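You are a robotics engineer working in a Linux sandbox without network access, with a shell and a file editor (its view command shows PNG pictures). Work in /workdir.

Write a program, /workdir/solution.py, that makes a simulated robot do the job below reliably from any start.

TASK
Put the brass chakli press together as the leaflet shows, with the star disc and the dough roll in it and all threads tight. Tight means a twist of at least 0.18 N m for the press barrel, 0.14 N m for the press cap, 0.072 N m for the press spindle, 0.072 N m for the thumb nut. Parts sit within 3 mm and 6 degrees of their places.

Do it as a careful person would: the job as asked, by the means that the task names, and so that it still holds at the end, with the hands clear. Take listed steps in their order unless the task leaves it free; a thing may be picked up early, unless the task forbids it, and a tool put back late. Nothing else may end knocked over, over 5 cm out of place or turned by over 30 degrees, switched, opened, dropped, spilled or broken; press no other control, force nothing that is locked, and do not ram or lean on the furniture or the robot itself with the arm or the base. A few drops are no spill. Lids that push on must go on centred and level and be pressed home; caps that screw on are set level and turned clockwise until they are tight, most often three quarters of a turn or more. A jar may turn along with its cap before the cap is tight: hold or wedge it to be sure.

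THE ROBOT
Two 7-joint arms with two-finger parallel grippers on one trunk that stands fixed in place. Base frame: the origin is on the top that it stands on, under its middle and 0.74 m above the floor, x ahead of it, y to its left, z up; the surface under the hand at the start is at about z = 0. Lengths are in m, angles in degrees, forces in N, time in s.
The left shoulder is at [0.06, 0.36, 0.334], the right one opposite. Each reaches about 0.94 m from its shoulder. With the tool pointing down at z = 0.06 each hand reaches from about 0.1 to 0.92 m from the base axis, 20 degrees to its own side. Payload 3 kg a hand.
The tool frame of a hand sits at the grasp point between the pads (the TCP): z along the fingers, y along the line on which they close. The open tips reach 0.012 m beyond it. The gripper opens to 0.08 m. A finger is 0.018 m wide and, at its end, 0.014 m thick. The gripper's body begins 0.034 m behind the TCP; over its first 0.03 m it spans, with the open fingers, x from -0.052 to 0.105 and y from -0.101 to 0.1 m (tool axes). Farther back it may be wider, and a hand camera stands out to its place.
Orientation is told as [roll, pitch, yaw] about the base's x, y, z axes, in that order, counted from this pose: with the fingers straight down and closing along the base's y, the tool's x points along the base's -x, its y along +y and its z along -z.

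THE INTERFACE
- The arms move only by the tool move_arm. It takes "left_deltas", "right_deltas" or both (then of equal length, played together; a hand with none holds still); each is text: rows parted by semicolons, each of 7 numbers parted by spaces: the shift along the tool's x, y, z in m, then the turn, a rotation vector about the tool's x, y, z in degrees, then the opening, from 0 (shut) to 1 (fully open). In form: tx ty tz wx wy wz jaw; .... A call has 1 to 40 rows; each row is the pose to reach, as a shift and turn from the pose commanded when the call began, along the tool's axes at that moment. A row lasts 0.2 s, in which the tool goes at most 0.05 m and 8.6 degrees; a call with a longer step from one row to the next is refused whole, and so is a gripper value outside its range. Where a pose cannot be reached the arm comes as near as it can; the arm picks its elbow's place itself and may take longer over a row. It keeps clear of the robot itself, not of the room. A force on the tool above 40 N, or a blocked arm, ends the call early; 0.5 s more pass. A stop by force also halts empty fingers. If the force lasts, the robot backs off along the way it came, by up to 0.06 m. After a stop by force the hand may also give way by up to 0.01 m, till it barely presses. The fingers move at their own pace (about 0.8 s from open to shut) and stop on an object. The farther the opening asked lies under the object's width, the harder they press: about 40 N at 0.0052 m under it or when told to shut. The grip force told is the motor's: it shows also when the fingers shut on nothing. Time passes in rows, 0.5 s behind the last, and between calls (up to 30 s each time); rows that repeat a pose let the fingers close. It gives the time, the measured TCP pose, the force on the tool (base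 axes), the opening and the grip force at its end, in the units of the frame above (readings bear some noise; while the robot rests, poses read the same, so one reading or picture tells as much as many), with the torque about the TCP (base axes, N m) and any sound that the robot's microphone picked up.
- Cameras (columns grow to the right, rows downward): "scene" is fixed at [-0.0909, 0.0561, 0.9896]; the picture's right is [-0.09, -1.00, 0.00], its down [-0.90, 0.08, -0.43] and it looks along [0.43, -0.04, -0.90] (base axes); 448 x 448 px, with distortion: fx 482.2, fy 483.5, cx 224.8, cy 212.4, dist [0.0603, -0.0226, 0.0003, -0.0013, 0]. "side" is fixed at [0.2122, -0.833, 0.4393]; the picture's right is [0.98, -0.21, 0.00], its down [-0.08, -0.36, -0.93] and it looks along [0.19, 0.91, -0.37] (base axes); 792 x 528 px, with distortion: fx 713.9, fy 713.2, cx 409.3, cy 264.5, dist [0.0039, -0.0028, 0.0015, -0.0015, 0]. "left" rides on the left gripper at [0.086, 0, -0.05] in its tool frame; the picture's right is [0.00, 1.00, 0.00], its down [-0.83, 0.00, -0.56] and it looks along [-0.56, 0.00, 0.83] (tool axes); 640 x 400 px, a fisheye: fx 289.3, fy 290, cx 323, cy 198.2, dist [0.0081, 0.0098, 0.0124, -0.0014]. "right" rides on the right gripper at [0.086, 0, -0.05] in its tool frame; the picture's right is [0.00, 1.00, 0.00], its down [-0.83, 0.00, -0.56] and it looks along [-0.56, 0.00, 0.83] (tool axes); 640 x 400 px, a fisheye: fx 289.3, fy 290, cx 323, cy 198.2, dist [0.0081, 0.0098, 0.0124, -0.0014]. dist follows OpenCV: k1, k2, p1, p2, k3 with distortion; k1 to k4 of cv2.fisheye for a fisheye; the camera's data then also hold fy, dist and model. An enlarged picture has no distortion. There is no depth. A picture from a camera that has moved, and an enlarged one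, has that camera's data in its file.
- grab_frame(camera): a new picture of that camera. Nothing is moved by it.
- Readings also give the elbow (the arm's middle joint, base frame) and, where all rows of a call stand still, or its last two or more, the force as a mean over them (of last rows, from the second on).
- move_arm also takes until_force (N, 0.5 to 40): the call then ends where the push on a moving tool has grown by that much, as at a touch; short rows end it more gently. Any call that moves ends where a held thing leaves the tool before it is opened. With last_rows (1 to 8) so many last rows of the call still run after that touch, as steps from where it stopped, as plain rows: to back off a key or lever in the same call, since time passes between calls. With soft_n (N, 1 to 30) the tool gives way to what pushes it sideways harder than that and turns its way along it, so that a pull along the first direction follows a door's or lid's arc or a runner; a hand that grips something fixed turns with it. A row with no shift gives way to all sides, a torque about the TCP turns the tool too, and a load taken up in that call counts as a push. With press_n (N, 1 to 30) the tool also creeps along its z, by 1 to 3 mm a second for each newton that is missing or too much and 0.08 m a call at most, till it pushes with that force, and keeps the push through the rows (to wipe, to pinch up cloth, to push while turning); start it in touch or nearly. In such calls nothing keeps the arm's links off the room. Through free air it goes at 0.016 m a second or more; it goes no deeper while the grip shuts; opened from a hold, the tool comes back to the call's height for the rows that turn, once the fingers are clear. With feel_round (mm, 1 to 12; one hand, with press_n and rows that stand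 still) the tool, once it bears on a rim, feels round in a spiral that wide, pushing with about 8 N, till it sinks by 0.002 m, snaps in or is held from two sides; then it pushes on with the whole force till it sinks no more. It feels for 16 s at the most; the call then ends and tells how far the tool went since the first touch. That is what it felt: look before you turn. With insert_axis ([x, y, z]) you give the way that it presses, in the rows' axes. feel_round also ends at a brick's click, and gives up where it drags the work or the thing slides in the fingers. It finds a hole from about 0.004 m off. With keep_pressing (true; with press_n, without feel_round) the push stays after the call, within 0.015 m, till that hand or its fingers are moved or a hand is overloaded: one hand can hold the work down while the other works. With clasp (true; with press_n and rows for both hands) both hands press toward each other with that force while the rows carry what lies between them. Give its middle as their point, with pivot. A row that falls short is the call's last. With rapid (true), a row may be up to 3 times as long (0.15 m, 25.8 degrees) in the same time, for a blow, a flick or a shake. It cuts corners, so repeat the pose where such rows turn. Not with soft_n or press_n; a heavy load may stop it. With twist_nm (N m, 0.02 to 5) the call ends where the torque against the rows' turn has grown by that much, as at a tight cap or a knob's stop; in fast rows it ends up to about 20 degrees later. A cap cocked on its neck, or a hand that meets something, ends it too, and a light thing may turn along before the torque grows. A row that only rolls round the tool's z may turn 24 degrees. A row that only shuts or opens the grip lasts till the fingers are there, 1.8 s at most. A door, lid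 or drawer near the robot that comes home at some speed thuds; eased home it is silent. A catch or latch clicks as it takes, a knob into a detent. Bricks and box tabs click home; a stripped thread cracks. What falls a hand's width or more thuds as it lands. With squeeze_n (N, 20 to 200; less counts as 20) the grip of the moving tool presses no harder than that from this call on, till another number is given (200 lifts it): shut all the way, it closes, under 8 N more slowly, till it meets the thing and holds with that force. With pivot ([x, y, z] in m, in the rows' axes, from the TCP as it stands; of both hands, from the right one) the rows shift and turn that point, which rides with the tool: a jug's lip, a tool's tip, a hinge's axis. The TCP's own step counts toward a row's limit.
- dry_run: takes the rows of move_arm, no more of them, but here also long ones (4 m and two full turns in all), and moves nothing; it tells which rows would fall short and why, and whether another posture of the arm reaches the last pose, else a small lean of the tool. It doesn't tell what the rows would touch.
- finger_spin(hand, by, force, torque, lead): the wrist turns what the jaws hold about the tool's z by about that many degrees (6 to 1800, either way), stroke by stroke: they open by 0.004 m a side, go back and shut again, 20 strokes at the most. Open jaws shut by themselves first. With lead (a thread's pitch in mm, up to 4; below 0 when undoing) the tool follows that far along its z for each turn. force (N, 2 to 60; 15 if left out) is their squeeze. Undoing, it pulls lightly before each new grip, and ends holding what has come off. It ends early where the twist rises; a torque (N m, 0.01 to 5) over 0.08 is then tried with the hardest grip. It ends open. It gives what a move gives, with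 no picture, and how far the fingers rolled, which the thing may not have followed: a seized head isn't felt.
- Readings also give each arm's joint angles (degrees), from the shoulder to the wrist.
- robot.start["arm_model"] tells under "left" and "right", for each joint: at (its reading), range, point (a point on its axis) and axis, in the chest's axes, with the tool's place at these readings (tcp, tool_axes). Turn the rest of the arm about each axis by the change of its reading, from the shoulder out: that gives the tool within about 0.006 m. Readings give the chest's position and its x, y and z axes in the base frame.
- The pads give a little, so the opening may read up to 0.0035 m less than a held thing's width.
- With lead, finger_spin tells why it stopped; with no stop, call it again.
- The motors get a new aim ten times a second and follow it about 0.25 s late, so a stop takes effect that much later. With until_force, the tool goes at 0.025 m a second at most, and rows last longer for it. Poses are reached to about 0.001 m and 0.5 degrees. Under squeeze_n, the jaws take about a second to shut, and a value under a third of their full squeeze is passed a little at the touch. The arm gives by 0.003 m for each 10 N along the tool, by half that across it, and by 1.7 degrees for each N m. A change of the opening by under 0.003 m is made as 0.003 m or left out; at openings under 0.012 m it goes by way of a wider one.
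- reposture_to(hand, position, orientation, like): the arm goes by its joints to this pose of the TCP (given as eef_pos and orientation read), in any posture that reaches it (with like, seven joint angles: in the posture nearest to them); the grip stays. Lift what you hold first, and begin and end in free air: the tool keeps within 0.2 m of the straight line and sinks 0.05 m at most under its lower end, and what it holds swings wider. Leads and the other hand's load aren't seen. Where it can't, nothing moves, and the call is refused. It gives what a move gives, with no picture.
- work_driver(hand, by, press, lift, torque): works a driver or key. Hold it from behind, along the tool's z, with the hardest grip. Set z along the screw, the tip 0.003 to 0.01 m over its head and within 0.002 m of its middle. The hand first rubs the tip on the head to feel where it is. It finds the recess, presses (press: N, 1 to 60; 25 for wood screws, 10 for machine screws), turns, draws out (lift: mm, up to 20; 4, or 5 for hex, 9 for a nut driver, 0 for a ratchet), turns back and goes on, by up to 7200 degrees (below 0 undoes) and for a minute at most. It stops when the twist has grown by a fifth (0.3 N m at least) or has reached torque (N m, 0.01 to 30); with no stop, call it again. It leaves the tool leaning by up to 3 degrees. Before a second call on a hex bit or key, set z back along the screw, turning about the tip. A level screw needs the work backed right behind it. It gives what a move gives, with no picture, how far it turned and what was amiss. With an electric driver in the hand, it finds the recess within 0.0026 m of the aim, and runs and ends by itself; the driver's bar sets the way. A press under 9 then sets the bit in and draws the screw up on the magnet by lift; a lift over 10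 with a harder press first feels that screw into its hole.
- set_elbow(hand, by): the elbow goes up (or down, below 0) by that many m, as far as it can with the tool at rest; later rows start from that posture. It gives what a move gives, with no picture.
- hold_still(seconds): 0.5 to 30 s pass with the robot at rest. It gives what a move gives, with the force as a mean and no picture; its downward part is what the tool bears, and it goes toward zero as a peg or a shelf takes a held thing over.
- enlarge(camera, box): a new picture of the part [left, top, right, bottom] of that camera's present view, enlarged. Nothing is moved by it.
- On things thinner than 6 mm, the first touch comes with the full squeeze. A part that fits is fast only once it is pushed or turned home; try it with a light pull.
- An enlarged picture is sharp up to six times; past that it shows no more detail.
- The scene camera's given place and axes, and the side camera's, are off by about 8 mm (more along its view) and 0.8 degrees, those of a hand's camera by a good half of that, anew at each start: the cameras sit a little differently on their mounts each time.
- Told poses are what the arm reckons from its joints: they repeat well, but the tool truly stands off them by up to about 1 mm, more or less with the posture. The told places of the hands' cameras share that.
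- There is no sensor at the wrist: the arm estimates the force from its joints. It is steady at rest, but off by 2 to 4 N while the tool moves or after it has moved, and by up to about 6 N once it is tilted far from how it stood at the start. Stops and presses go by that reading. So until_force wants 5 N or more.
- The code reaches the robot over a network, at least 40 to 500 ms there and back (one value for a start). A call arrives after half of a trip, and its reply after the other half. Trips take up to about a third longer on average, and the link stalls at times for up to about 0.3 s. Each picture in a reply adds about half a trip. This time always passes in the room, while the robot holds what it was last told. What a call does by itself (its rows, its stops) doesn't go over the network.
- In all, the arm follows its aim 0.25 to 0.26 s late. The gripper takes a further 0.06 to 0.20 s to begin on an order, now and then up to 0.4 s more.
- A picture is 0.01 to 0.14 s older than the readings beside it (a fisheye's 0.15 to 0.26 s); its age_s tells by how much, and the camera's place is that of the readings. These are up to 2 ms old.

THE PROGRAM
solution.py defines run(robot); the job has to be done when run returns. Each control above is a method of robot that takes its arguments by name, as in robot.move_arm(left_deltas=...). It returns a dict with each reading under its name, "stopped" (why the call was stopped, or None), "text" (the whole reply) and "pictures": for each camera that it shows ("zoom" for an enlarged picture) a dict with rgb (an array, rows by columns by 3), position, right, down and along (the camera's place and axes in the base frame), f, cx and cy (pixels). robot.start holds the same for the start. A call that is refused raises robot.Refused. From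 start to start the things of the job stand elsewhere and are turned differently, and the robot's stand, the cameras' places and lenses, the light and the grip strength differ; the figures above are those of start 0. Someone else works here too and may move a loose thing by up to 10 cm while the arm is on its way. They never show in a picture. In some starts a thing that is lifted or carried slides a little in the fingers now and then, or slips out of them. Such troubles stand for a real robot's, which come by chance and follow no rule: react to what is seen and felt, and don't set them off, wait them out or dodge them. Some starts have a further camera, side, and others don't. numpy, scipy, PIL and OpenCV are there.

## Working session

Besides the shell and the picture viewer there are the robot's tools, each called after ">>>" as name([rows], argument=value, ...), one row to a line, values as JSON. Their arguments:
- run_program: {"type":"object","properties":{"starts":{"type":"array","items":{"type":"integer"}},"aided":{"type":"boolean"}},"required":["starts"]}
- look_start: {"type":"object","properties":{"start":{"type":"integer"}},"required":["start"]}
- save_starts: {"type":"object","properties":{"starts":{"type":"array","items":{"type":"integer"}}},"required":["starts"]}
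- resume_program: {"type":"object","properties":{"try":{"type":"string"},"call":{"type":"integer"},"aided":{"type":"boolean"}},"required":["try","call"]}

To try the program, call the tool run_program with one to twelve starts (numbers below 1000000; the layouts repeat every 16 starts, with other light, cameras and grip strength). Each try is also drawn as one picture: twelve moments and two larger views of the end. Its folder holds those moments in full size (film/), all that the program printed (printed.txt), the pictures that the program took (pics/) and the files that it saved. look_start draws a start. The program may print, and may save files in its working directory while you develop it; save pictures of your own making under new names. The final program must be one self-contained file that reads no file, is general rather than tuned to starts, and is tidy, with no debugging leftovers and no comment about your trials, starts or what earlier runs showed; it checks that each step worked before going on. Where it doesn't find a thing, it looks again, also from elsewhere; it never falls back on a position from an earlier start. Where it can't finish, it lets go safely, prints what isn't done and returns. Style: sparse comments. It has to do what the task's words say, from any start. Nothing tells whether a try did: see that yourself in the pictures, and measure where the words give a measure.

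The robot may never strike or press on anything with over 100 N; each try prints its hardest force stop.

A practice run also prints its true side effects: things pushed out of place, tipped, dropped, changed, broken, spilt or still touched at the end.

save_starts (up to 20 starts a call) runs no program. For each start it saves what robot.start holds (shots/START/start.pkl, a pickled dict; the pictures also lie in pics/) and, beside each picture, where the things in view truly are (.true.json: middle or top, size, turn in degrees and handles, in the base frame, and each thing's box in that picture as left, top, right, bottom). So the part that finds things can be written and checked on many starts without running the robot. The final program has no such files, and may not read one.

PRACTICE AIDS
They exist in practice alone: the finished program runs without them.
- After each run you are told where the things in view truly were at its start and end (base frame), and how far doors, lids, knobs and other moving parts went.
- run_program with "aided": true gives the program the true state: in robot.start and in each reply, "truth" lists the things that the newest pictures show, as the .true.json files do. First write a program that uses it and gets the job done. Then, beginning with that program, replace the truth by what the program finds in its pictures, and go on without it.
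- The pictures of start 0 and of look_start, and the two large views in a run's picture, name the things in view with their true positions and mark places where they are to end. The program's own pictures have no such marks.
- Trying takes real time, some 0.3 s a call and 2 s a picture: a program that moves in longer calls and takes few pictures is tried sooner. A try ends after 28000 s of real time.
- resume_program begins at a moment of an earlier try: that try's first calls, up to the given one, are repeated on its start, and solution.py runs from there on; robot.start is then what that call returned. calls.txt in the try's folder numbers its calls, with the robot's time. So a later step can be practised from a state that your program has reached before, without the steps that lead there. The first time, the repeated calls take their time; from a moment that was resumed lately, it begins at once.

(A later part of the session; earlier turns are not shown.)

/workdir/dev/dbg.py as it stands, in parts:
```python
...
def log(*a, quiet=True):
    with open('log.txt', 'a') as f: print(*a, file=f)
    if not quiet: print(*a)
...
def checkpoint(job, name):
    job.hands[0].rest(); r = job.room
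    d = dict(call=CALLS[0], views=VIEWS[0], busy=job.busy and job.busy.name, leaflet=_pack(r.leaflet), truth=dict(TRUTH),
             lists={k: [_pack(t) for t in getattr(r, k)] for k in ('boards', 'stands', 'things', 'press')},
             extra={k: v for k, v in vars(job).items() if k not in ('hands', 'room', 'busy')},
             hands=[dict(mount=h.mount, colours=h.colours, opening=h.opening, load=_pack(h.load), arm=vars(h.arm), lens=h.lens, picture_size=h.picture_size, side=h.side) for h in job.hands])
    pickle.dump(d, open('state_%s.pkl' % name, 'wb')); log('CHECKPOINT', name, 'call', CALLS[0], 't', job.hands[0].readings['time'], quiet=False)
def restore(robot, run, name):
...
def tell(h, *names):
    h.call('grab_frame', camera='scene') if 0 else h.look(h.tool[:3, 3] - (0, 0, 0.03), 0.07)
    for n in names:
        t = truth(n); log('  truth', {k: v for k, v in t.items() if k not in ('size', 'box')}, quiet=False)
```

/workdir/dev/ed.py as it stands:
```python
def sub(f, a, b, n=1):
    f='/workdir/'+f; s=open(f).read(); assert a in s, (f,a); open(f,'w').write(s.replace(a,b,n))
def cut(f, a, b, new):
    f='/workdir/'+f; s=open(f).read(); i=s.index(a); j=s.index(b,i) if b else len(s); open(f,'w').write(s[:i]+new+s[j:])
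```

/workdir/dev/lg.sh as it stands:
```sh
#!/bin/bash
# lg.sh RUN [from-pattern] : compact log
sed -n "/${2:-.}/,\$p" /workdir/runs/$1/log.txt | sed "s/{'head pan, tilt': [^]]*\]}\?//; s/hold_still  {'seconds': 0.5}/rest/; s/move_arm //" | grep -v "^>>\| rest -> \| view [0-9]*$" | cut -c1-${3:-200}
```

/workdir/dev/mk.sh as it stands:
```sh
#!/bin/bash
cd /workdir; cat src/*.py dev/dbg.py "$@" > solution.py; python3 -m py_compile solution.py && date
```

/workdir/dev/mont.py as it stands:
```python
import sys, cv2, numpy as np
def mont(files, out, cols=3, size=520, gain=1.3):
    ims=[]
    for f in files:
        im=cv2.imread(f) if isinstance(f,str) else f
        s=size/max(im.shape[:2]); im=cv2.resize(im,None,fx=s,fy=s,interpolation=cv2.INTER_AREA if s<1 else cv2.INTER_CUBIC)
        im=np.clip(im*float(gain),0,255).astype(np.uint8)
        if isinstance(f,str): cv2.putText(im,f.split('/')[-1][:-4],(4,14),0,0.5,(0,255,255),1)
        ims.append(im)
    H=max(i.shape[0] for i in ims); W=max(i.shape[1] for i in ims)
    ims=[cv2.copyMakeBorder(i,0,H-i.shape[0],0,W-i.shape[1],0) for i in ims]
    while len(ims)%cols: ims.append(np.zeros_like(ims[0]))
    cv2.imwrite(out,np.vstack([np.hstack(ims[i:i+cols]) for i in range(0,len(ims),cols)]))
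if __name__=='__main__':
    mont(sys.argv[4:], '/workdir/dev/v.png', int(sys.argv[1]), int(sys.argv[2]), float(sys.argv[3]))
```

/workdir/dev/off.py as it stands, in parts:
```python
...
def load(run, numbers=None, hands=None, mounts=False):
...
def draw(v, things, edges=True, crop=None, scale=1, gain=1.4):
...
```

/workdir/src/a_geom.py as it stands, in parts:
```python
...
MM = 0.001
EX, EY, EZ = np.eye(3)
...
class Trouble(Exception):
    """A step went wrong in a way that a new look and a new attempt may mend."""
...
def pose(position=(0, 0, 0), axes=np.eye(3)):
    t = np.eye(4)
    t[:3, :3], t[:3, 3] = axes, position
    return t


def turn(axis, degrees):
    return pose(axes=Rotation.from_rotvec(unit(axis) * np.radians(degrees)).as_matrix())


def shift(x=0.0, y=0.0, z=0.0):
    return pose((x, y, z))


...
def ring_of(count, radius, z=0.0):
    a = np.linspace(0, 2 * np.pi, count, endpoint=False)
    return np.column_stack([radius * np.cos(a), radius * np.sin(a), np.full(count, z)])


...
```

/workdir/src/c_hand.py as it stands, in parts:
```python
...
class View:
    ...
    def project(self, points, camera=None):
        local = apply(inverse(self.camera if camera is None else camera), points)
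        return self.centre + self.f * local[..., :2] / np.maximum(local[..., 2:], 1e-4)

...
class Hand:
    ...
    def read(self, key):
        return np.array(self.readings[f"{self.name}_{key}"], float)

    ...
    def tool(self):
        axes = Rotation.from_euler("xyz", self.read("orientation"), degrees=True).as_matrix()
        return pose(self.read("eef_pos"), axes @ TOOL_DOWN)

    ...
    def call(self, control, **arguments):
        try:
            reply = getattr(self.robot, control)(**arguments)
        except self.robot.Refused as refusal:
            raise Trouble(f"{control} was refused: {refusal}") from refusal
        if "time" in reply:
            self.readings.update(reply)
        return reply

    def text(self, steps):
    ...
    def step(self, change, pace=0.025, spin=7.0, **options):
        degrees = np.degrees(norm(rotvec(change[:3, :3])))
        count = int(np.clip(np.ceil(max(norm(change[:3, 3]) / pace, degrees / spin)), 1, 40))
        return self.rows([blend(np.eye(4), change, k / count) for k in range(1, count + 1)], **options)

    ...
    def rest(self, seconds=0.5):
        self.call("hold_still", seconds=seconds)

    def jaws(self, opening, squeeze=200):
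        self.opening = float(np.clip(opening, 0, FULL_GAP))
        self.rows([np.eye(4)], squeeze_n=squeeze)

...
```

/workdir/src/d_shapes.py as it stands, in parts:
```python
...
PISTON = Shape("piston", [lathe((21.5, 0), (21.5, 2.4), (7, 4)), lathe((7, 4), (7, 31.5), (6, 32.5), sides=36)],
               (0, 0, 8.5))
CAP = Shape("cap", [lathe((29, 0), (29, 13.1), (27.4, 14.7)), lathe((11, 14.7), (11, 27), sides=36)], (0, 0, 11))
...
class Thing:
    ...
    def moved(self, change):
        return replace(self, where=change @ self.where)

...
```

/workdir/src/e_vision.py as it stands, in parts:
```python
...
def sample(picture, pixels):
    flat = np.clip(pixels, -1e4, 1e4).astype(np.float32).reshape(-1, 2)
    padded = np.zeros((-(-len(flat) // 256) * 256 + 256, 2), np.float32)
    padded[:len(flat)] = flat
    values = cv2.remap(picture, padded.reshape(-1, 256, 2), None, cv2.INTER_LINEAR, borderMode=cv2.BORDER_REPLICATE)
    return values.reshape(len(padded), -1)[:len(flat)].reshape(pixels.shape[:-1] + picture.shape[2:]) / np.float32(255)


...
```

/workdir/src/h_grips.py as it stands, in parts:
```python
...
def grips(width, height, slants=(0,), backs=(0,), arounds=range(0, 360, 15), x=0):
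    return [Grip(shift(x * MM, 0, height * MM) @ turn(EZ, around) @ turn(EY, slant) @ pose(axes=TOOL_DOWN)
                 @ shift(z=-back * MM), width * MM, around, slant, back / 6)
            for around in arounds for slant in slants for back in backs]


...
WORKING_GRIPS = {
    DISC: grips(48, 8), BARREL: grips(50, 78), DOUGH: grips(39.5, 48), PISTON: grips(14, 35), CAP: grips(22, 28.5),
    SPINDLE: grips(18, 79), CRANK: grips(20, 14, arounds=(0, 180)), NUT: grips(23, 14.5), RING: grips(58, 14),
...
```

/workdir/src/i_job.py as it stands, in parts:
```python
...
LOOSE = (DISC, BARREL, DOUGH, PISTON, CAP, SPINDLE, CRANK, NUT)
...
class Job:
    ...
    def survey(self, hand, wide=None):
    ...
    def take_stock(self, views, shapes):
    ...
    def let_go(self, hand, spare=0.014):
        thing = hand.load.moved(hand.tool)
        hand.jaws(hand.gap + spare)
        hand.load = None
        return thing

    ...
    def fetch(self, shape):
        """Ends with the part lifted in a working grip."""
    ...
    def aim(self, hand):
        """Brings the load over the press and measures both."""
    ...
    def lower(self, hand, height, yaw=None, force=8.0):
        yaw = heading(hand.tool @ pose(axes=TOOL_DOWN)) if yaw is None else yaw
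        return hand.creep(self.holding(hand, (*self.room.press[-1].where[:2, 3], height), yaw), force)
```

View /workdir/dev/leaf.png

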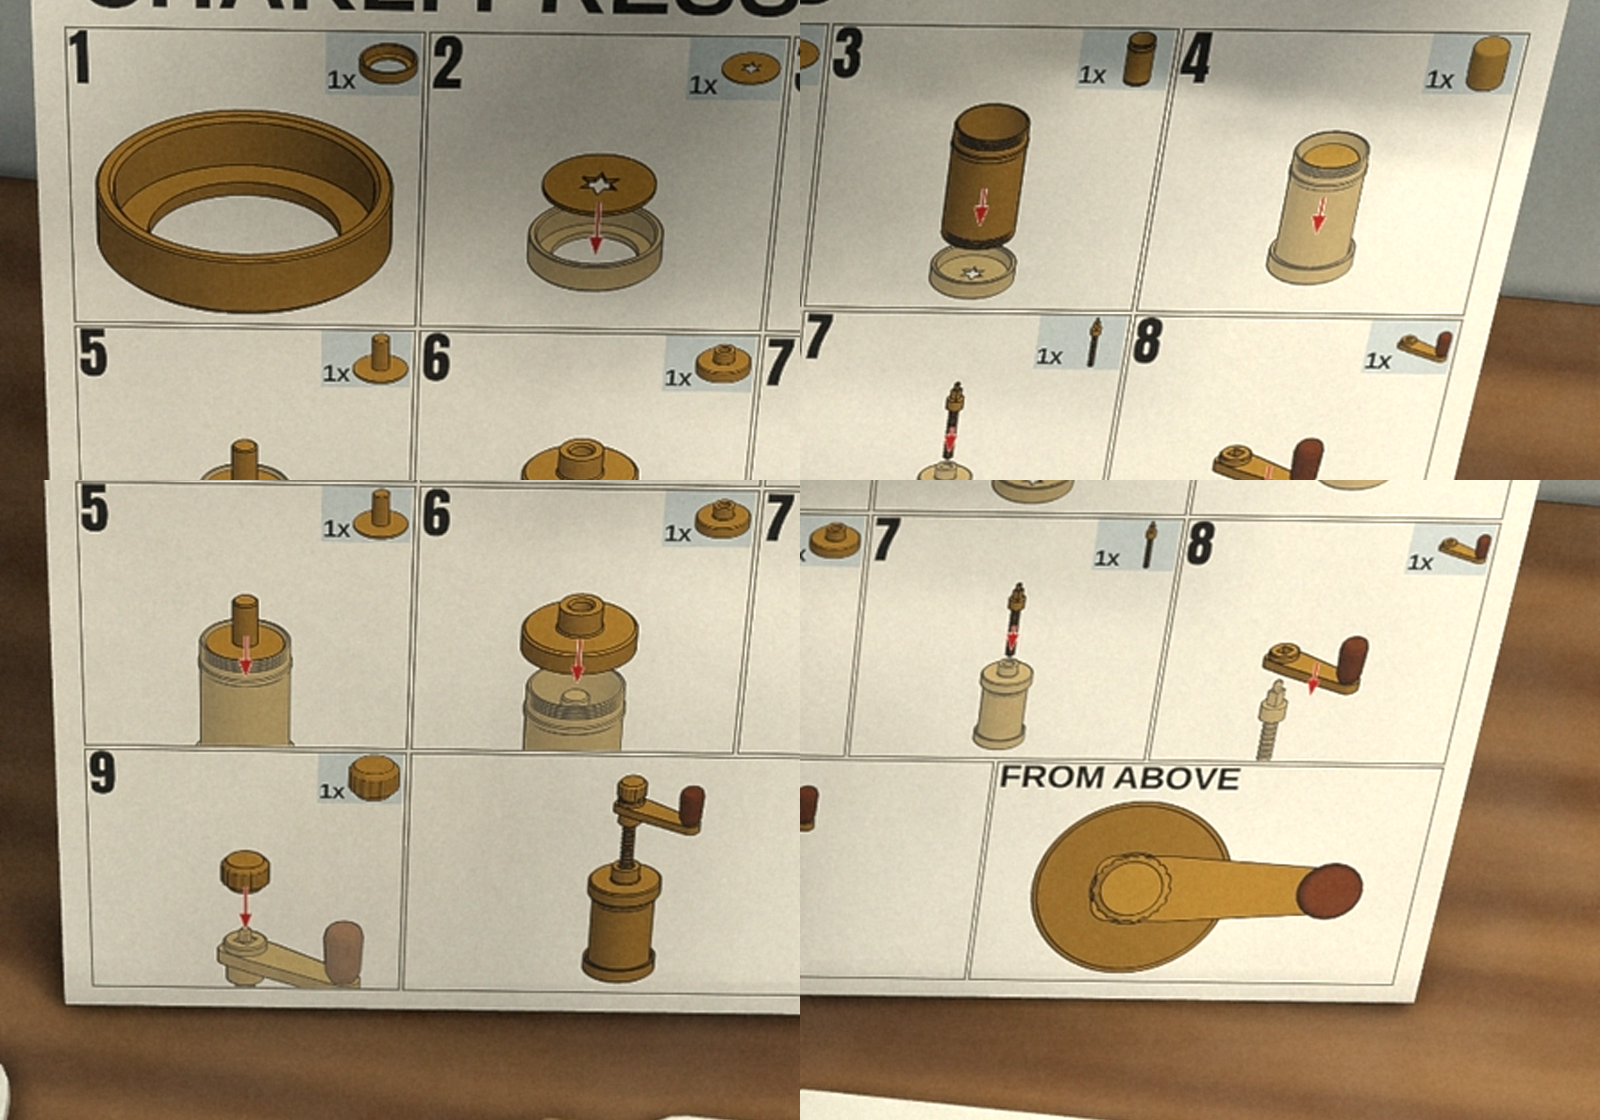

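```bash
cd /workdir && dev/lg.sh 017_start12 "take_stock" 260 | tail -60; ls runs/017_start12 runs/017_start12/film; cat dev/off.py
```

```text
<< take_stock 8.8s piston     foot [262.2 238.8   7.9] lean 0.1 axis [0.001 0.001 1.   ] head -0.0 q 0.98
      crank      foot [ 374.5 -208.6    6.1] lean 1.6 axis [0.001 0.027 1.   ] head 24.6 q 0.76
      thumb nut  foot [ 228.4 -229.     7.3] lean 6.6 axis [ 0.067 -0.093  0.993] head 0.4 q 0.89
      cap        foot [ 246.1 -129.8    5.9] lean 3.3 axis [-0.057  0.008  0.998] head 0.0 q 0.72
      spindle    foot [ 361.  -249.2    6.8] lean 0.4 axis [-0.006 -0.003  1.   ] head -0.0 q 0.61
<< plan_pick 0.2s piston     foot [262.2 238.8   7.9] lean 0.1 axis [0.001 0.001 1.   ] head -0.0 q 0.98 | pick right cost 0.4 around 120 slant 0 open 30
   #273 1 rows to 0 0 0 0 0 0 1 {'squeeze_n': 200} -> r t395.7 p[0.2613, -0.2867, 0.6723] o[-0.1, 0.2, 65.1] F[0.0, -0.6, -1.2] Tz0.12 gap0.0801 g0 q[20, -45, 0, 105, 0, 120, -45]  
   #274 reposture_to   -> l t399.0 p[0.2613, 0.2869, 0.6722] o[-0.2, 0.0, -64.8] F[0.4, 1.6, -0.7] Tz-0.03 gap0.0801 g0 q[20, -45, 0, 105, 0, 120, -45]  
   #275 reposture_to   -> r t401.1 p[0.4395, 0.0046, 0.4599] o[-4.5, 5.7, 89.6] F[1.4, 0.0, -0.9] Tz-0.02 gap0.0801 g0 q[36, -6, 10, 107, -6, 80, -43]  
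   #276 reposture_to   -> r t403.1 p[0.2628, 0.2387, 0.1098] o[-0.3, 0.2, 119.9] F[-0.8, -0.4, -1.5] Tz-0.04 gap0.0801 g0 q[56, 33, 17, 108, -14, 40, -39]  
   #279 reposture_to   -> r t407.3 p[0.263, 0.239, 0.1107] o[-0.1, 0.2, 19.8] F[0.6, 0.2, -0.3] Tz0.04 gap0.0801 g0 q[72, 32, 0, 109, 0, 40, 51]  
      fit(inspect) piston     foot [262.1 239.3   8.6] lean 0.1 axis [-0.001 -0.     1.   ] head 0.9 q 0.98
<< inspect 0.3s piston     foot [262.1 239.3   8.6] lean 0.1 axis [-0.001 -0.     1.   ] head -0.0 q 0.98
<< plan_pick 0.2s piston     foot [262.1 239.3   8.6] lean 0.1 axis [-0.001 -0.     1.   ] head -0.0 q 0.98 | pick right cost 0.4 around 120 slant 0 open 30
   #282 1 rows to 0 0 0 0 0 0 0.38 {'squeeze_n': 200} -> r t410.4 p[0.263, 0.239, 0.1105] o[-0.1, 0.2, 19.9] F[0.6, 0.2, -0.4] Tz0.05 gap0.0297 g0 q[72, 32, 0, 109, 0, 40, 51]  
   #283 reposture_to   -> r t413.3 p[0.2621, 0.2388, 0.0936] o[-0.2, 0.1, 120.1] F[-0.3, -0.5, 0.1] Tz-0.15 gap0.0297 g0 q[58, 34, 14, 108, -13, 39, -41]  
      fit(pick_up) piston     foot [262.1 239.4   8.2] lean 0.5 axis [ 0.003 -0.008  1.   ] head -0.0 q 0.99
      fit(pick_up) piston     foot [262.1 239.3   8.6] lean 0.1 axis [ 0.    -0.002  1.   ] head 0.2 q 0.98
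   #286 9 rows to -0.0004 -0 0.0409 -0.13 -0.22 -0.18 0.38 {'until_force': 8.0} -> r t417.2 p[0.262, 0.2398, 0.0526] o[-0.2, 0.1, 120.0] F[-0.1, 0.2, -0.6] Tz-0.16 gap0.0297 g0 q[59, 39, 12, 107, -14, 35, -40]  
   #287 4 rows to 0.0004 0.0002 0.006 -0.13 -0.22 -0.18 0.38 {'until_force': 8.0} -> r t418.6 p[0.2621, 0.2393, 0.0465] o[0.2, -0.5, 120.5] F[-0.9, -0.6, -1.1] Tz-0.23 gap0.0297 g0 q[59, 40, 13, 107, -14, 34, -40]  
   #288 2 rows to 0.0001 0 0.0029 0.27 0.38 0.32 0.38 {'until_force': 8.0} -> r t419.6 p[0.2622, 0.2391, 0.0433] o[-0.1, -0.1, 120.1] F[-0.3, -0.3, -0.9] Tz-0.21 gap0.0297 g0 q[59, 40, 12, 107, -14, 34, -40]  
   #289 1 rows to 0 0 0 0 0 0 0 {'squeeze_n': 200} -> r t420.8 p[0.2619, 0.239, 0.0443] o[-0.1, -0.1, 120.1] F[-0.2, -0.6, 0.6] Tz-0.20 gap0.0128 g45 q[59, 40, 12, 107, -14, 34, -40]  
   #291 2 rows to -0 -0 -0.012 0 0 0 0  -> r t423.0 p[0.2626, 0.2385, 0.0556] o[-0.1, -0.1, 120.1] F[0.2, -0.3, -2.2] Tz-0.02 gap0.0128 g45 q[59, 39, 13, 108, -14, 35, -40]  
   #292 4 rows to -0.0001 -0.0001 -0.058 0 0 0 0  -> r t424.6 p[0.2627, 0.239, 0.114] o[0.0, -0.1, 120.1] F[0.0, 0.8, -0.3] Tz-0.15 gap0.0000 g35 q[59, 32, 13, 109, -11, 40, -42] STOP stopped in row 4 (right hand): the held thing left the tool; the commanded p
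<< pick_up 0.1s 
<< fetch 0.8s 
   #293 reposture_to   -> r t426.6 p[0.2863, 0.0309, 0.2037] o[0.1, -0.4, 100.0] F[0.1, 0.0, -0.7] Tz0.04 gap0.0000 g35 q[47, -5, 13, 146, 2, 39, -42]  
   #296 reposture_to   -> r t431.6 p[0.2861, 0.0311, 0.203] o[-0.1, -0.1, -19.9] F[0.5, 0.5, -1.1] Tz0.02 gap0.0000 g34 q[40, -5, 20, 145, 2, 39, 78]  
      fit(measure_load) piston     foot [-0.2  0.  35.7] lean 180.0 axis [ 0.    -0.001 -1.   ] head -60.1 q 0.00
<< measure_load TROUBLE the piston is not in the hand as it was
<< aim TROUBLE the piston is not in the hand as it was
runs/017_start12:
calls.txt
film
film.png
log.txt
pics
printed.txt
solution.py
v055.pkl
v056.pkl
v057.pkl
v058.pkl
v059.pkl
v060.pkl
v061.pkl
v062.pkl
v063.pkl
v064.pkl
v065.pkl
v066.pkl
v067.pkl
v068.pkl

runs/017_start12/film:
00_336s.png
01_336s.png
02_354s.png
03_354s.png
04_376s.png
05_376s.png
06_396s.png
07_396s.png
08_417s.png
09_417s.png
10_433s.png
11_433s.png
# offline helpers: load the sources and saved views
import glob, pickle, time, sys, types
for _f in sorted(glob.glob('/workdir/src/*.py')): exec(compile(open(_f).read(), _f, 'exec'))
sys.path.insert(0, '/workdir/dev')
from mont import mont
np.set_printoptions(precision=4, suppress=True, linewidth=220)
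SHAPES = {s.name: s for s in (RING, DISC, SPARE, BARREL, DOUGH, PISTON, CAP, SPINDLE, CRANK, NUT, BOARD, HOLDER, PEDESTAL, LEAFLET)}
class FakeHand:
    def __init__(s, name): s.name = name; s.mount = np.eye(4); s.bias = 0.0
def load(run, numbers=None, hands=None, mounts=False):
    hands = hands or {h: FakeHand(h) for h in HANDS}; out = []
    files = sorted(glob.glob(f'/workdir/runs/{run}/v[0-9]*.pkl')) if numbers is None else [f'/workdir/runs/{run}/v{n:03d}.pkl' for n in numbers]
    for f in files:
        d = pickle.load(open(f, 'rb'))
        if mounts: hands[d['hand']].mount = d['mount']; hands[d['hand']].colours = d.get('colours')
        v = View(cv2.imdecode(d['rgb'], 1), d['f'], d['centre'], hands[d['hand']], d['tool'], d['gap'], d['shades'], [Thing(SHAPES[n], w) for n, w in d.get('others', [])])
        v.truth = d['truth']; v.joints = d['joints']; out.append(v)
    return out, hands
def tr(v, name):
    return [t for n, t in v.truth.items() if name in n and (('board' not in n and 'leaflet' not in n) or name in ('disc board', 'crank board', 'press leaflet'))][0]
def draw(v, things, edges=True, crop=None, scale=1, gain=1.4):
    im = cv2.resize(np.clip(v.rgb[:, :, ::-1]*gain, 0, 255).astype(np.uint8), None, fx=scale, fy=scale, interpolation=cv2.INTER_CUBIC)
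    for t in things:
        X, px, n = outline(t.shape, t.where, v, v.camera, 200, masks(v, t.shape))
        if not len(X): continue
        for p in px: cv2.circle(im, tuple(np.int32(((p+0.5)*scale-0.5)*8)), 4, (255, 255, 0), -1, cv2.LINE_AA, 3)
        if edges:
            e, c = find_edges(v, 'crank' if t.shape is CRANK else t.shape.tint, px, n, 6)
            for p, k in zip(px+e[:, None]*n, c):
                if k > 0.2: cv2.circle(im, tuple(np.int32(((p+0.5)*scale-0.5)*8)), 4, (255, 0, 255), -1, cv2.LINE_AA, 3)
    return im
def add_columns(V):
    col = np.array([(0.06, y, z, 0.078) for y in (0.36, -0.36) for z in np.arange(0, 0.36, 0.04)])
    for v in V: v.shades = np.vstack([v.shades, col])
def desc(t):
    return '%-10s mid %s lean %.1f axis %s head %.1f q %.2f' % (t.shape.name, np.round(t.middle*1000, 1), lean(t.where), np.round(t.where[:3, 2], 3), heading(t.where), t.quality)
```

```bash
cd /workdir && python3 - <<'E'
exec(open('dev/ed.py').read())
sub('src/h_grips.py','PISTON: grips(14, 35)','PISTON: grips(14, 29)')
sub('src/c_hand.py','''        if "time" in reply:
            self.readings.update(reply)
        return reply
''','''        gap = self.gap
        if "time" in reply:
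            self.readings.update(reply)
        if self.load and (self.gap < gap - 0.004 or "left the tool" in (reply.get("stopped") or "")):
            name, self.load = self.load.shape.name, None
            raise Trouble(f"the {name} slipped out of the hand")
        return reply
''')
sub('src/i_job.py','''        thing = hand.load.moved(hand.tool)
        hand.jaws(hand.gap + spare)
        hand.load = None
        return thing''','''        thing, hand.load = hand.load.moved(hand.tool), None
        hand.jaws(hand.gap + spare)
        return thing''')
E
cat > dev/e9.py <<'E'
def run(robot):
    job = restore(robot, '014_start12', 'dough'); room = job.room; h = job.busy
    for attempt in range(4):
        try:
            h = job.fetch(PISTON); job.aim(h); break
        except Trouble as e:
            log('TROUBLE', e, quiet=False); h = job.busy
            h.step(shift(z=-0.05), pace=0.015); h.jaws(0.08)
            views = job.survey(job.hands[1]) + job.survey(job.hands[0]); job.take_stock(views, LOOSE[3:])
    checkpoint(job, 'piston_aimed')
    log('touch', job.lower(h, 0.098, force=5)); log('touch', job.lower(h, 0.080, force=5)); checkpoint(job, 'piston_in')
    job.let_go(h, 0.008); h.step(shift(z=-0.05), pace=0.015); h.rest(); tell(h, 'piston', 'dough')
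    room.press.append(Thing(PISTON, room.press[0].where @ shift(z=0.0546))); checkpoint(job, 'piston')
    h = job.fetch(CAP); job.aim(h); checkpoint(job, 'cap_aimed')
    log('touch', job.lower(h, 0.098)); log('touch', job.lower(h, 0.08)); h.rest(); tell(h, 'cap', 'ring'); checkpoint(job, 'cap_on')
E
dev/mk.sh dev/e9.py
```

```text
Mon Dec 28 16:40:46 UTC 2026
```

>>> resume_program(try="runs/014_start12", call=238, aided=true)

```text
start 12: the program ran to its end; ended at 501 s after 108 calls; force stops 0; side effects: press cap is still touched; picture: runs/018_start12/film.png
truly, at the start (base frame, m): press ring middle [0.285, 0.03, 0.007], turned -90.0 degrees; star disc middle [0.365, 0.245, 0.023], turned -90.0 degrees; dough roll middle [0.279, 0.235, 0.033], turned 11.0 degrees; press piston middle [0.229, 0.332, 0.025], turned -54.0 degrees; press crank middle [0.401, -0.197, 0.03], turned 25.0 degrees; press barrel middle [0.387, -0.121, 0.033], turned 62.0 degrees; press cap middle [0.245, -0.13, 0.022], turned 158.0 degrees; press spindle middle [0.36, -0.25, 0.059], turned 90.0 degrees; thumb nut middle [0.228, -0.23, 0.017], turned -64.0 degrees; chakli press leaflet middle [0.581, 0.002, 0.133], turned -91.0 degrees; sieve disc middle [0.365, 0.175, 0.023], turned -90.0 degrees; white crank board middle [0.305, -0.185, 0.022], turned -90.0 degrees; ribbon disc middle [0.365, 0.315, 0.023], turned -90.0 degrees; white disc board middle [0.305, 0.245, 0.011], turned -90.0 degrees
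truly, at the end (base frame, m): press ring middle [0.285, 0.031, 0.007], turned -162.0 degrees; press piston middle [0.286, 0.031, 0.072], turned 165.0 degrees; press crank middle [0.401, -0.197, 0.03], turned 25.0 degrees; press barrel middle [0.285, 0.031, 0.05], turned -73.0 degrees; press cap middle [0.285, 0.031, 0.103], turned 103.0 degrees; press spindle middle [0.36, -0.25, 0.059], turned 90.0 degrees; thumb nut middle [0.228, -0.23, 0.017], turned -64.0 degrees; sieve disc middle [0.365, 0.175, 0.023], turned -90.0 degrees; white disc board middle [0.305, 0.245, 0.011], turned -90.0 degrees; white crank board middle [0.305, -0.185, 0.022], turned -90.0 degrees; chakli press leaflet middle [0.581, 0.002, 0.133], turned -91.0 degrees; ribbon disc middle [0.365, 0.315, 0.023], turned -90.0 degrees
TROUBLE the piston is not where it was
CHECKPOINT piston_aimed call 299 t 435.9
CHECKPOINT piston_in call 306 t 446.0
  truth {'name': 'press piston', 'centre': [0.286, 0.031, 0.072], 'yaw': 165.0, 'tilt': 0, 'foot_top_z': [0.055, 0.088]}
  truth {'name': 'dough roll', 'centre': [0.286, 0.031, 0.03], 'yaw': -129.0, 'tilt': 0, 'foot_top_z': [0.005, 0.055]}
CHECKPOINT piston call 311 t 450.9
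CHECKPOINT cap_aimed call 338 t 489.8
  truth {'name': 'press cap', 'centre': [0.285, 0.031, 0.103], 'yaw': 103.0, 'tilt': 0, 'foot_top_z': [0.089, 0.116]}
  truth {'name': 'press ring', 'centre': [0.285, 0.031, 0.007], 'yaw': -162.0, 'tilt': 0, 'foot_top_z': [0.0, 0.014]}
CHECKPOINT cap_on call 346 t 500.9
```

```bash
cd /workdir && dev/lg.sh 018_start12 "take_stock" 230 | tail -62
```

```text
      fit(measure_load) piston     foot [-0.9 -0.  28.7] lean 179.6 axis [-0.007  0.003 -1.   ] head -60.3 q 0.97
<< measure_load 0.1s piston     foot [-0.9 -0.  28.7] lean 179.6 axis [-0.007  0.003 -1.   ] head -60.3 q 0.97
      fit(aim) press      foot [285.3  31.5  -0.1] lean 0.0 axis [-0. -0.  1.] head 0.0 q 0.83
<< aim 0.3s press      foot [285.3  31.5  -0.1] lean 0.0 axis [-0. -0.  1.] head 0.0 q 0.83
CHECKPOINT piston_aimed call 299 t 435.9
   #300 11 rows to 0.0017 0.0003 0.0537 -0.08 -0.47 -0 0 {'until_force': 5} -> r t438.7 p[0.2848, 0.0319, 0.1348] o[0.3, -0.3, -19.9] F[-0.4, -0.4, -1.3] Tz0.04 gap0.0132 g46 q[41, 5, 19, 147, -4, 28, 83]  
   #301 3 rows to 0.0003 -0.0002 0.0051 0.12 -0.07 -0 0 {'until_force': 5} -> r t439.9 p[0.2841, 0.032, 0.1303] o[0.3, -0.3, -19.9] F[-0.7, -0.4, -1.5] Tz-0.04 gap0.0132 g45 q[41, 6, 19, 147, -5, 27, 84]  
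   #302 3 rows to -0.0002 -0.0002 0.0036 0.12 -0.07 -0 0 {'until_force': 5} -> r t441.3 p[0.2841, 0.0315, 0.1267] o[-0.1, -0.6, -19.9] F[-0.1, 0.3, -1.1] Tz-0.00 gap0.0132 g45 q[41, 7, 19, 147, -6, 27, 85]  
<< lower 0.0s 
touch False
   #303 2 rows to 0.0001 0.0002 0.009 -0.28 0.23 0 0 {'until_force': 5} -> r t442.4 p[0.2843, 0.0317, 0.117] o[0.3, -0.3, -19.9] F[0.2, 0.2, -1.6] Tz0.05 gap0.0132 g45 q[41, 8, 18, 147, -7, 25, 85]  
   #304 3 rows to 0.0001 0 0.0053 0.12 -0.07 -0 0 {'until_force': 5} -> r t443.6 p[0.284, 0.0314, 0.1125] o[0.2, -0.3, -19.9] F[0.1, 0.7, -1.7] Tz0.11 gap0.0132 g45 q[41, 9, 18, 147, -7, 24, 86]  
   #305 3 rows to -0.0001 0.0004 0.0038 0.02 -0.07 -0 0 {'until_force': 5} -> r t444.8 p[0.2844, 0.0325, 0.1085] o[0.3, -0.3, -19.9] F[-1.1, 0.2, -1.8] Tz0.12 gap0.0132 g45 q[41, 10, 18, 147, -8, 24, 86]  
<< lower 0.0s 
touch False
CHECKPOINT piston_in call 306 t 446.0
   #307 1 rows to 0 0 0 0 0 0 0.27 {'squeeze_n': 200} -> r t447.0 p[0.2844, 0.0324, 0.1084] o[0.0, -0.5, -19.9] F[0.0, -0.1, -1.1] Tz0.11 gap0.0211 g0 q[41, 10, 18, 147, -8, 24, 86]  
<< let_go 0.0s piston     foot [285.4  32.2  79.8] lean 0.1 axis [ 0.    -0.002  1.   ] head -139.6 q 0.97
   #308 4 rows to 0 0 -0.05 0 0 0 0.27  -> r t448.4 p[0.2841, 0.0323, 0.1585] o[0.0, -0.5, -19.9] F[1.0, -0.2, -0.1] Tz-0.02 gap0.0211 g0 q[40, 2, 20, 147, -2, 32, 82]  
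  truth {'name': 'press piston', 'centre': [0.286, 0.031, 0.072], 'yaw': 165.0, 'tilt': 0, 'foot_top_z': [0.055, 0.088]}
  truth {'name': 'dough roll', 'centre': [0.286, 0.031, 0.03], 'yaw': -129.0, 'tilt': 0, 'foot_top_z': [0.005, 0.055]}
CHECKPOINT piston call 311 t 450.9
<< plan_pick 0.2s cap        foot [ 246.2 -129.3    5.9] lean 3.3 axis [-0.054  0.017  0.998] head 0.1 q 0.74 | pick left cost 2.8 around 165 slant 0 open 38
   #312 1 rows to 0 0 0 0 0 0 1 {'squeeze_n': 200} -> l t451.9 p[0.2612, 0.2871, 0.6719] o[0.0, 0.0, -65.0] F[-0.6, 0.8, 0.2] Tz0.12 gap0.0801 g0 q[20, -45, 0, 105, 0, 120, -45]  
   #313 reposture_to   -> r t455.8 p[0.2613, -0.2869, 0.6724] o[-0.1, 0.1, 64.9] F[0.4, 0.4, -0.3] Tz0.13 gap0.0211 g0 q[20, -45, 0, 105, 0, 120, -45]  
   #314 reposture_to   -> l t457.9 p[0.4238, 0.0334, 0.4251] o[5.4, 6.7, -88.6] F[-0.5, 0.7, 0.5] Tz-0.02 gap0.0801 g0 q[33, -13, 11, 119, -6, 75, -43]  
   #315 reposture_to   -> l t459.8 p[0.2459, -0.1286, 0.1037] o[0.1, 0.3, -119.8] F[0.7, 0.4, -1.2] Tz0.14 gap0.0801 g0 q[49, 20, 19, 132, -14, 30, -41]  
   #318 reposture_to   -> l t464.1 p[0.2464, -0.1291, 0.1032] o[0.1, 0.1, 139.8] F[-0.3, 0.8, -0.3] Tz-0.08 gap0.0801 g0 q[30, 24, 37, 132, -27, 32, -132]  
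      fit(inspect) cap        foot [ 245.3 -129.3    6.6] lean 2.2 axis [-0.038 -0.006  0.999] head 3.9 q 0.75
<< inspect 0.3s cap        foot [ 245.3 -129.3    6.6] lean 2.2 axis [-0.038 -0.006  0.999] head -0.0 q 0.75
<< plan_pick 0.2s cap        foot [ 245.3 -129.3    6.6] lean 2.2 axis [-0.038 -0.006  0.999] head -0.0 q 0.75 | pick left cost 2.2 around 195 slant 0 open 38
   #321 1 rows to 0 0 0 0 0 0 0.47 {'squeeze_n': 200} -> l t466.9 p[0.2462, -0.1292, 0.1033] o[0.1, 0.1, 139.9] F[-0.3, 0.8, -0.3] Tz-0.06 gap0.0383 g0 q[30, 24, 37, 132, -27, 32, -132]  
   #322 reposture_to   -> l t468.9 p[0.2424, -0.1295, 0.0849] o[0.2, 2.3, -164.9] F[0.1, 0.0, -0.8] Tz-0.06 gap0.0383 g0 q[52, 22, 17, 132, -19, 27, -81]  
      fit(pick_up) cap        foot [ 245.1 -129.6    6.6] lean 1.8 axis [-0.03  -0.006  1.   ] head -0.0 q 0.82
      fit(pick_up) cap        foot [ 245.2 -129.4    6.6] lean 2.0 axis [-0.035 -0.006  0.999] head 0.0 q 0.78
   #325 9 rows to -0.0004 0.0001 0.041 0 -0.28 -0.14 0.47 {'until_force': 8.0} -> l t472.8 p[0.2438, -0.13, 0.0442] o[0.1, 1.8, -165.0] F[1.2, 1.4, 0.6] Tz-0.06 gap0.0383 g0 q[53, 28, 14, 131, -22, 23, -79]  
   #326 4 rows to 0.0002 -0.0002 0.0061 -0.1 0.22 -0.04 0.47 {'until_force': 8.0} -> l t474.2 p[0.2447, -0.1294, 0.0383] o[0.1, 1.8, -165.1] F[-0.2, 0.5, -1.4] Tz-0.18 gap0.0383 g0 q[53, 29, 14, 130, -23, 22, -78]  
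   #327 3 rows to -0.0006 0 0.0032 -0.1 0.22 -0.14 0.47 {'until_force': 8.0} -> l t475.4 p[0.2443, -0.1296, 0.035] o[0.1, 2.3, -164.6] F[-0.2, -0.2, 0.3] Tz-0.09 gap0.0383 g0 q[54, 29, 13, 130, -24, 22, -77]  
   #328 1 rows to 0 0 0 0 0 0 0 {'squeeze_n': 200} -> l t476.9 p[0.2441, -0.1294, 0.035] o[0.6, 2.3, -164.5] F[0.4, 0.2, 0.7] Tz-0.11 gap0.0207 g45 q[54, 29, 13, 131, -24, 21, -77]  
   #330 2 rows to 0.0005 0.0001 -0.012 0 0 0 0  -> l t479.0 p[0.2434, -0.1291, 0.0463] o[0.6, 2.3, -164.5] F[-0.1, 1.4, -3.4] Tz0.01 gap0.0207 g45 q[54, 28, 14, 131, -23, 22, -78]  
   #331 4 rows to 0.0023 0.0006 -0.058 0 0 0 0  -> l t480.5 p[0.2435, -0.1297, 0.1049] o[0.6, 2.3, -164.5] F[0.0, 0.3, -2.3] Tz0.01 gap0.0207 g44 q[50, 19, 19, 133, -18, 29, -82]  
<< pick_up 0.1s 
<< fetch 0.8s 
   #332 reposture_to   -> l t482.4 p[0.2857, 0.032, 0.2089] o[0.2, 0.4, -99.9] F[0.7, -0.1, -2.3] Tz-0.05 gap0.0207 g45 q[42, -14, 14, 155, 5, 40, -48]  
   #335 reposture_to   -> l t487.2 p[0.2857, 0.0317, 0.2088] o[-0.3, 0.4, 140.3] F[0.0, 0.4, -1.0] Tz0.06 gap0.0207 g45 q[57, -14, -1, 155, -1, 39, -163]  
      fit(measure_load) cap        foot [ 0.1 -0.3 26.5] lean 177.2 axis [ 0.048  0.009 -0.999] head 15.5 q 0.79
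<< measure_load 0.1s cap        foot [ 0.1 -0.3 26.5] lean 177.2 axis [ 0.048  0.009 -0.999] head 15.5 q 0.79
      fit(aim) press      foot [285.6  31.5  -0.1] lean 0.0 axis [-0. -0.  1.] head -0.0 q 0.65
<< aim 0.3s press      foot [285.6  31.5  -0.1] lean 0.0 axis [-0. -0.  1.] head -0.0 q 0.65
CHECKPOINT cap_aimed call 338 t 489.8
   #339 16 rows to -0.0017 0.0006 0.0758 -0.82 2.33 0 0 {'until_force': 8.0} -> l t493.6 p[0.2847, 0.0324, 0.1331] o[0.3, 2.8, 139.9] F[0.3, 1.0, -1.2] Tz-0.07 gap0.0207 g45 q[57, -3, -1, 159, -1, 21, -163]  
   #340 3 rows to -0.0004 0.0001 0.0056 -0.22 -0.07 -0 0 {'until_force': 8.0} -> l t494.9 p[0.2846, 0.0328, 0.1269] o[0.7, 2.4, 139.9] F[-0.5, 1.7, -1.3] Tz-0.02 gap0.0207 g45 q[57, -1, -1, 158, 0, 20, -165]  
   #341 2 rows to 0.0001 0.0004 0.0024 0.18 0.33 0 0 {'until_force': 8.0} -> l t495.9 p[0.2847, 0.0319, 0.1249] o[0.3, 2.7, 139.9] F[0.5, 1.1, -1.6] Tz-0.02 gap0.0207 g45 q[57, -1, -1, 158, -1, 20, -163]  
<< lower 0.0s 
touch False
   #342 2 rows to -0.0007 -0.0002 0.0094 -0.22 0.03 0 0 {'until_force': 8.0} -> l t496.9 p[0.2849, 0.0321, 0.1157] o[0.6, 2.9, 139.9] F[1.1, -0.1, -2.9] Tz0.01 gap0.0207 g45 q[57, 1, -1, 159, -1, 18, -164]  
   #343 4 rows to -0.0006 -0 0.0062 0.08 -0.17 -0 0 {'until_force': 8.0} -> l t498.4 p[0.2852, 0.0317, 0.1156] o[0.5, 3.0, 139.9] F[-1.5, -0.4, 0.0] Tz-0.03 gap0.0207 g45 q[57, 1, -1, 159, -1, 18, -164] STOP stopped in row 4 (left
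<< lower 0.0s 
touch True
  truth {'name': 'press cap', 'centre': [0.285, 0.031, 0.103], 'yaw': 103.0, 'tilt': 0, 'foot_top_z': [0.089, 0.116]}
  truth {'name': 'press ring', 'centre': [0.285, 0.031, 0.007], 'yaw': -162.0, 'tilt': 0, 'foot_top_z': [0.0, 0.014]}
CHECKPOINT cap_on call 346 t 500.9
```

```bash
cd /workdir && grep -n "view [0-9]*$" runs/018_start12/log.txt | tail -8; cat > dev/t14.py <<'E'
exec(open('/workdir/dev/off.py').read())
import sys
V,H=load('018_start12',[71,72,73,74,75],mounts=True)
c=Thing(CAP,pose((0.2452,-0.1295,0.008)))
ims=[draw(v,[c],gain=1.3,scale=1) for v in V[:3]]
ims+= [draw(v,[Thing(CAP,v.tool@shift(z=0.0275)@turn(EX,180))]) for v in V[3:4]]
print([i.shape for i in ims])
mont(ims,'/workdir/dev/v.png',2,800,1.0)
E
python3 dev/t14.py
```

```text
97:   #298 view 68
124:   #310 view 69
138:   #317 view 70
141:   #320 view 71
150:   #324 view 72
165:   #334 view 73
168:   #337 view 74
188:   #345 view 75
[(640, 640, 3), (640, 640, 3), (640, 640, 3), (640, 640, 3)]
```

View /workdir/dev/v.png

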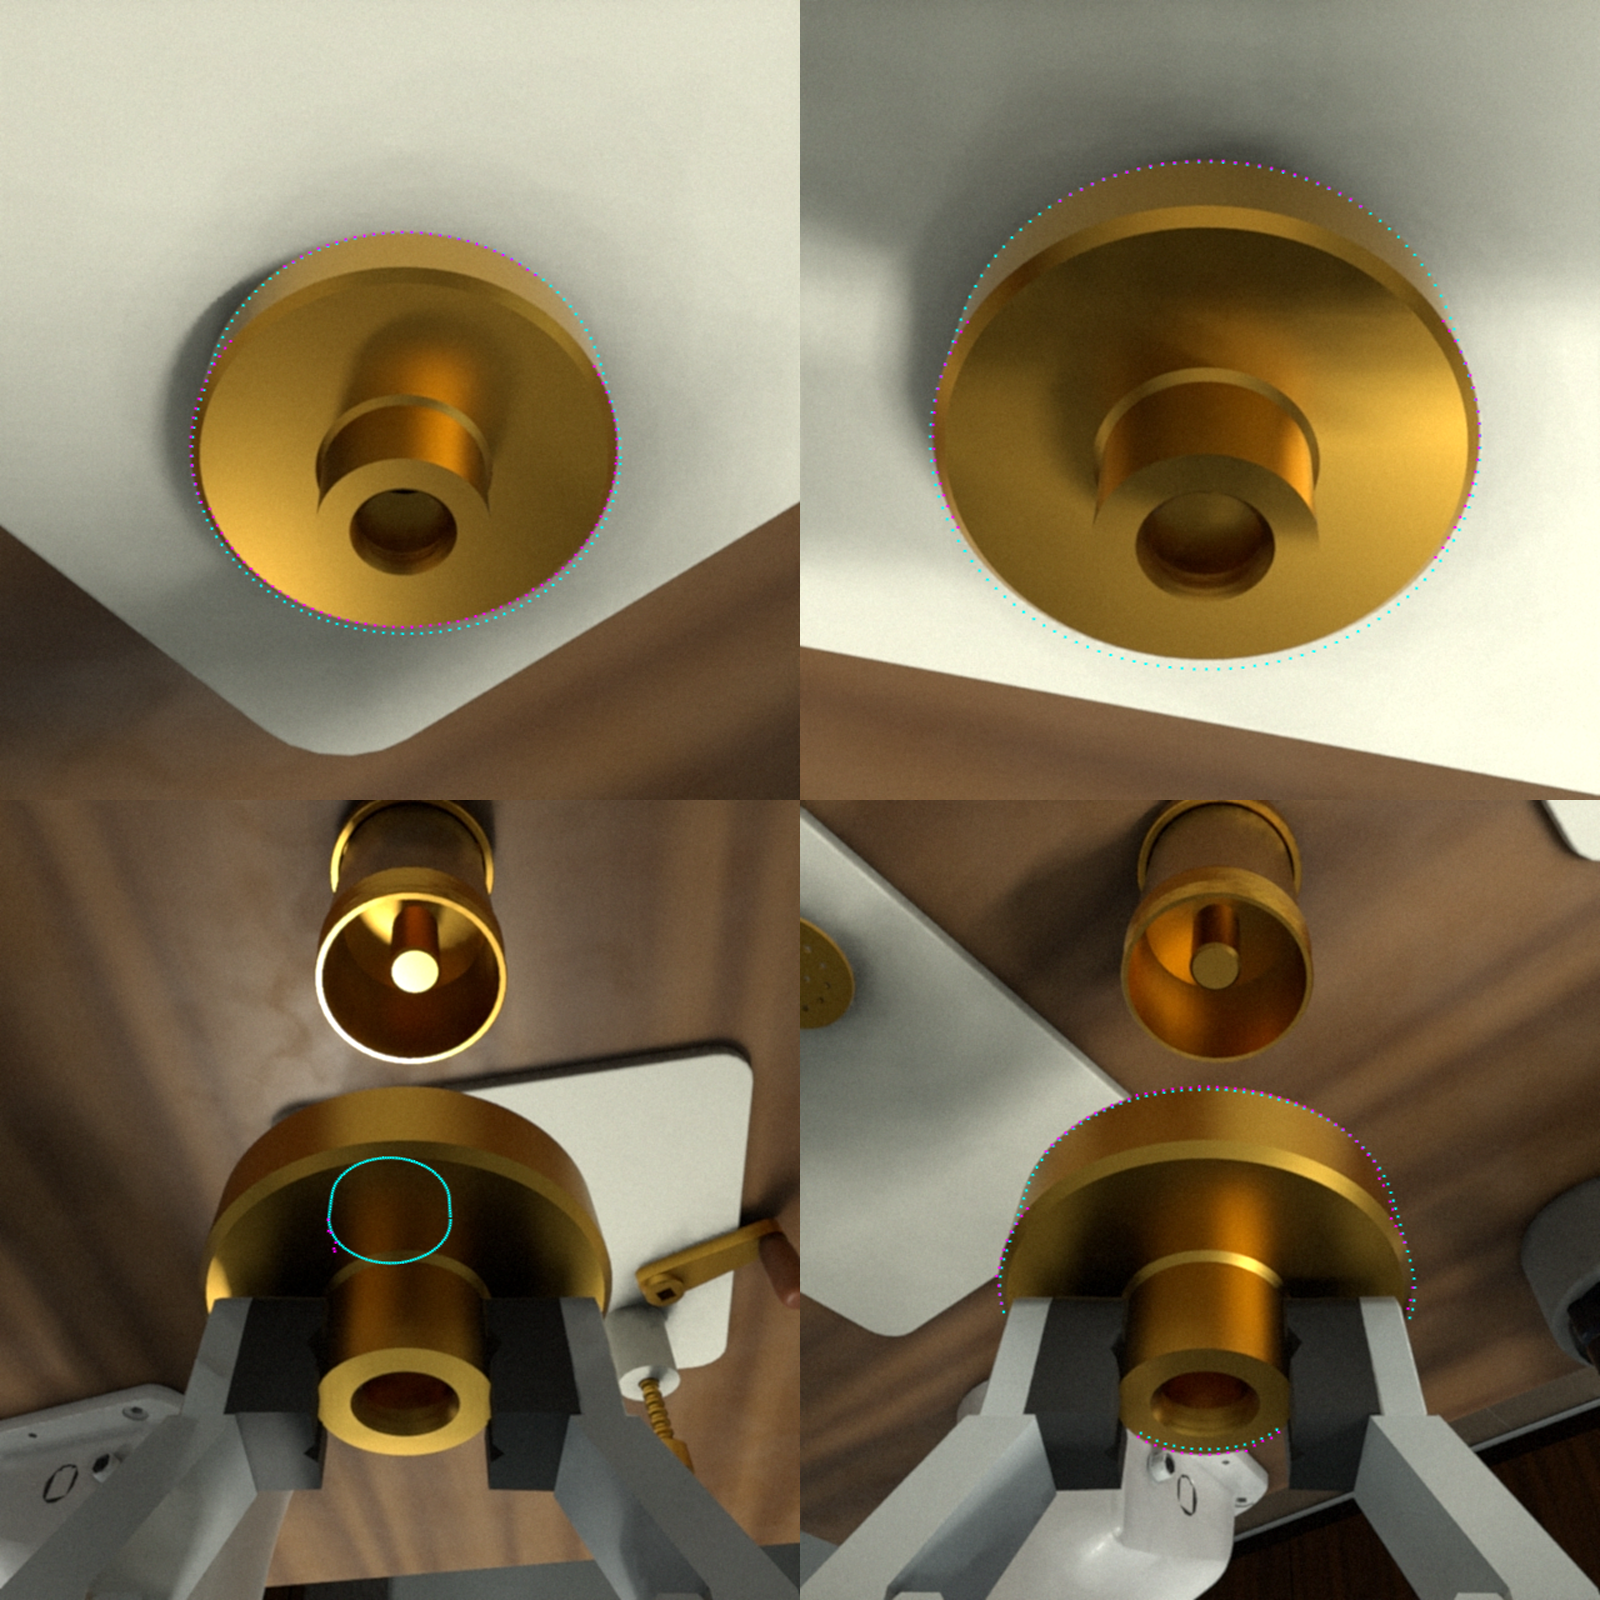

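```bash
cd /workdir && cat > dev/t15.py <<'E'
exec(open('/workdir/dev/off.py').read())
from scipy.optimize import minimize
V,H=load('018_start12',[70,71,72],mounts=True)
def grad(v):
    g=cv2.GaussianBlur(np.log(v.rgb.astype(np.float32)+8),(0,0),0.9)
    return np.sqrt((cv2.Sobel(g,-1,1,0)**2+cv2.Sobel(g,-1,0,1)**2).sum(-1))*255
G=[grad(v) for v in V]
def score(c,r,z):
    P=ring_of(120,r*MM,(z+8)*MM)+(c[0],c[1],0)
    return np.mean([np.sqrt(sample(g,v.project(P))).mean() for g,v in zip(G,V)])
best=minimize(lambda p:-score(p[:2]*MM,p[2],p[3]),[245.2,-129.5,6.5,27],method='Nelder-Mead',options=dict(initial_simplex=np.array([245.2,-129.5,6.5,27])+np.vstack([np.zeros(4),0.5*np.eye(4)]))); print(best.x,best.fun)
c=best.x[:2]*MM
R=np.arange(3,32,0.1); Z=np.arange(-2,30,0.1)
M=np.array([[score(c,r,z) for r in R] for z in Z])
from scipy.ndimage import maximum_filter
pk=np.argwhere((M==maximum_filter(M,9))&(M>np.percentile(M,96)))
for i,j in sorted(pk,key=lambda p:-M[p[0],p[1]])[:14]: print('r %.1f z %.1f  %.2f'%(R[j],Z[i],M[i,j]))
E
python3 dev/t15.py
```

```text
[ 245.3059 -129.4082    6.6798   27.1831] -1.962429404258728
r 6.7 z 27.2  1.96
r 29.0 z 11.5  1.40
r 27.6 z 13.2  1.36
r 12.0 z 13.1  1.18
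r 5.2 z 24.7  1.16
r 11.7 z 15.5  1.13
r 10.9 z 14.0  1.07
r 3.1 z 14.0  1.01
r 4.1 z 23.1  1.00
r 9.1 z 23.7  0.97
r 7.5 z 21.1  0.95
r 8.6 z 22.8  0.94
r 11.1 z 27.0  0.93
r 8.0 z 5.8  0.91
```

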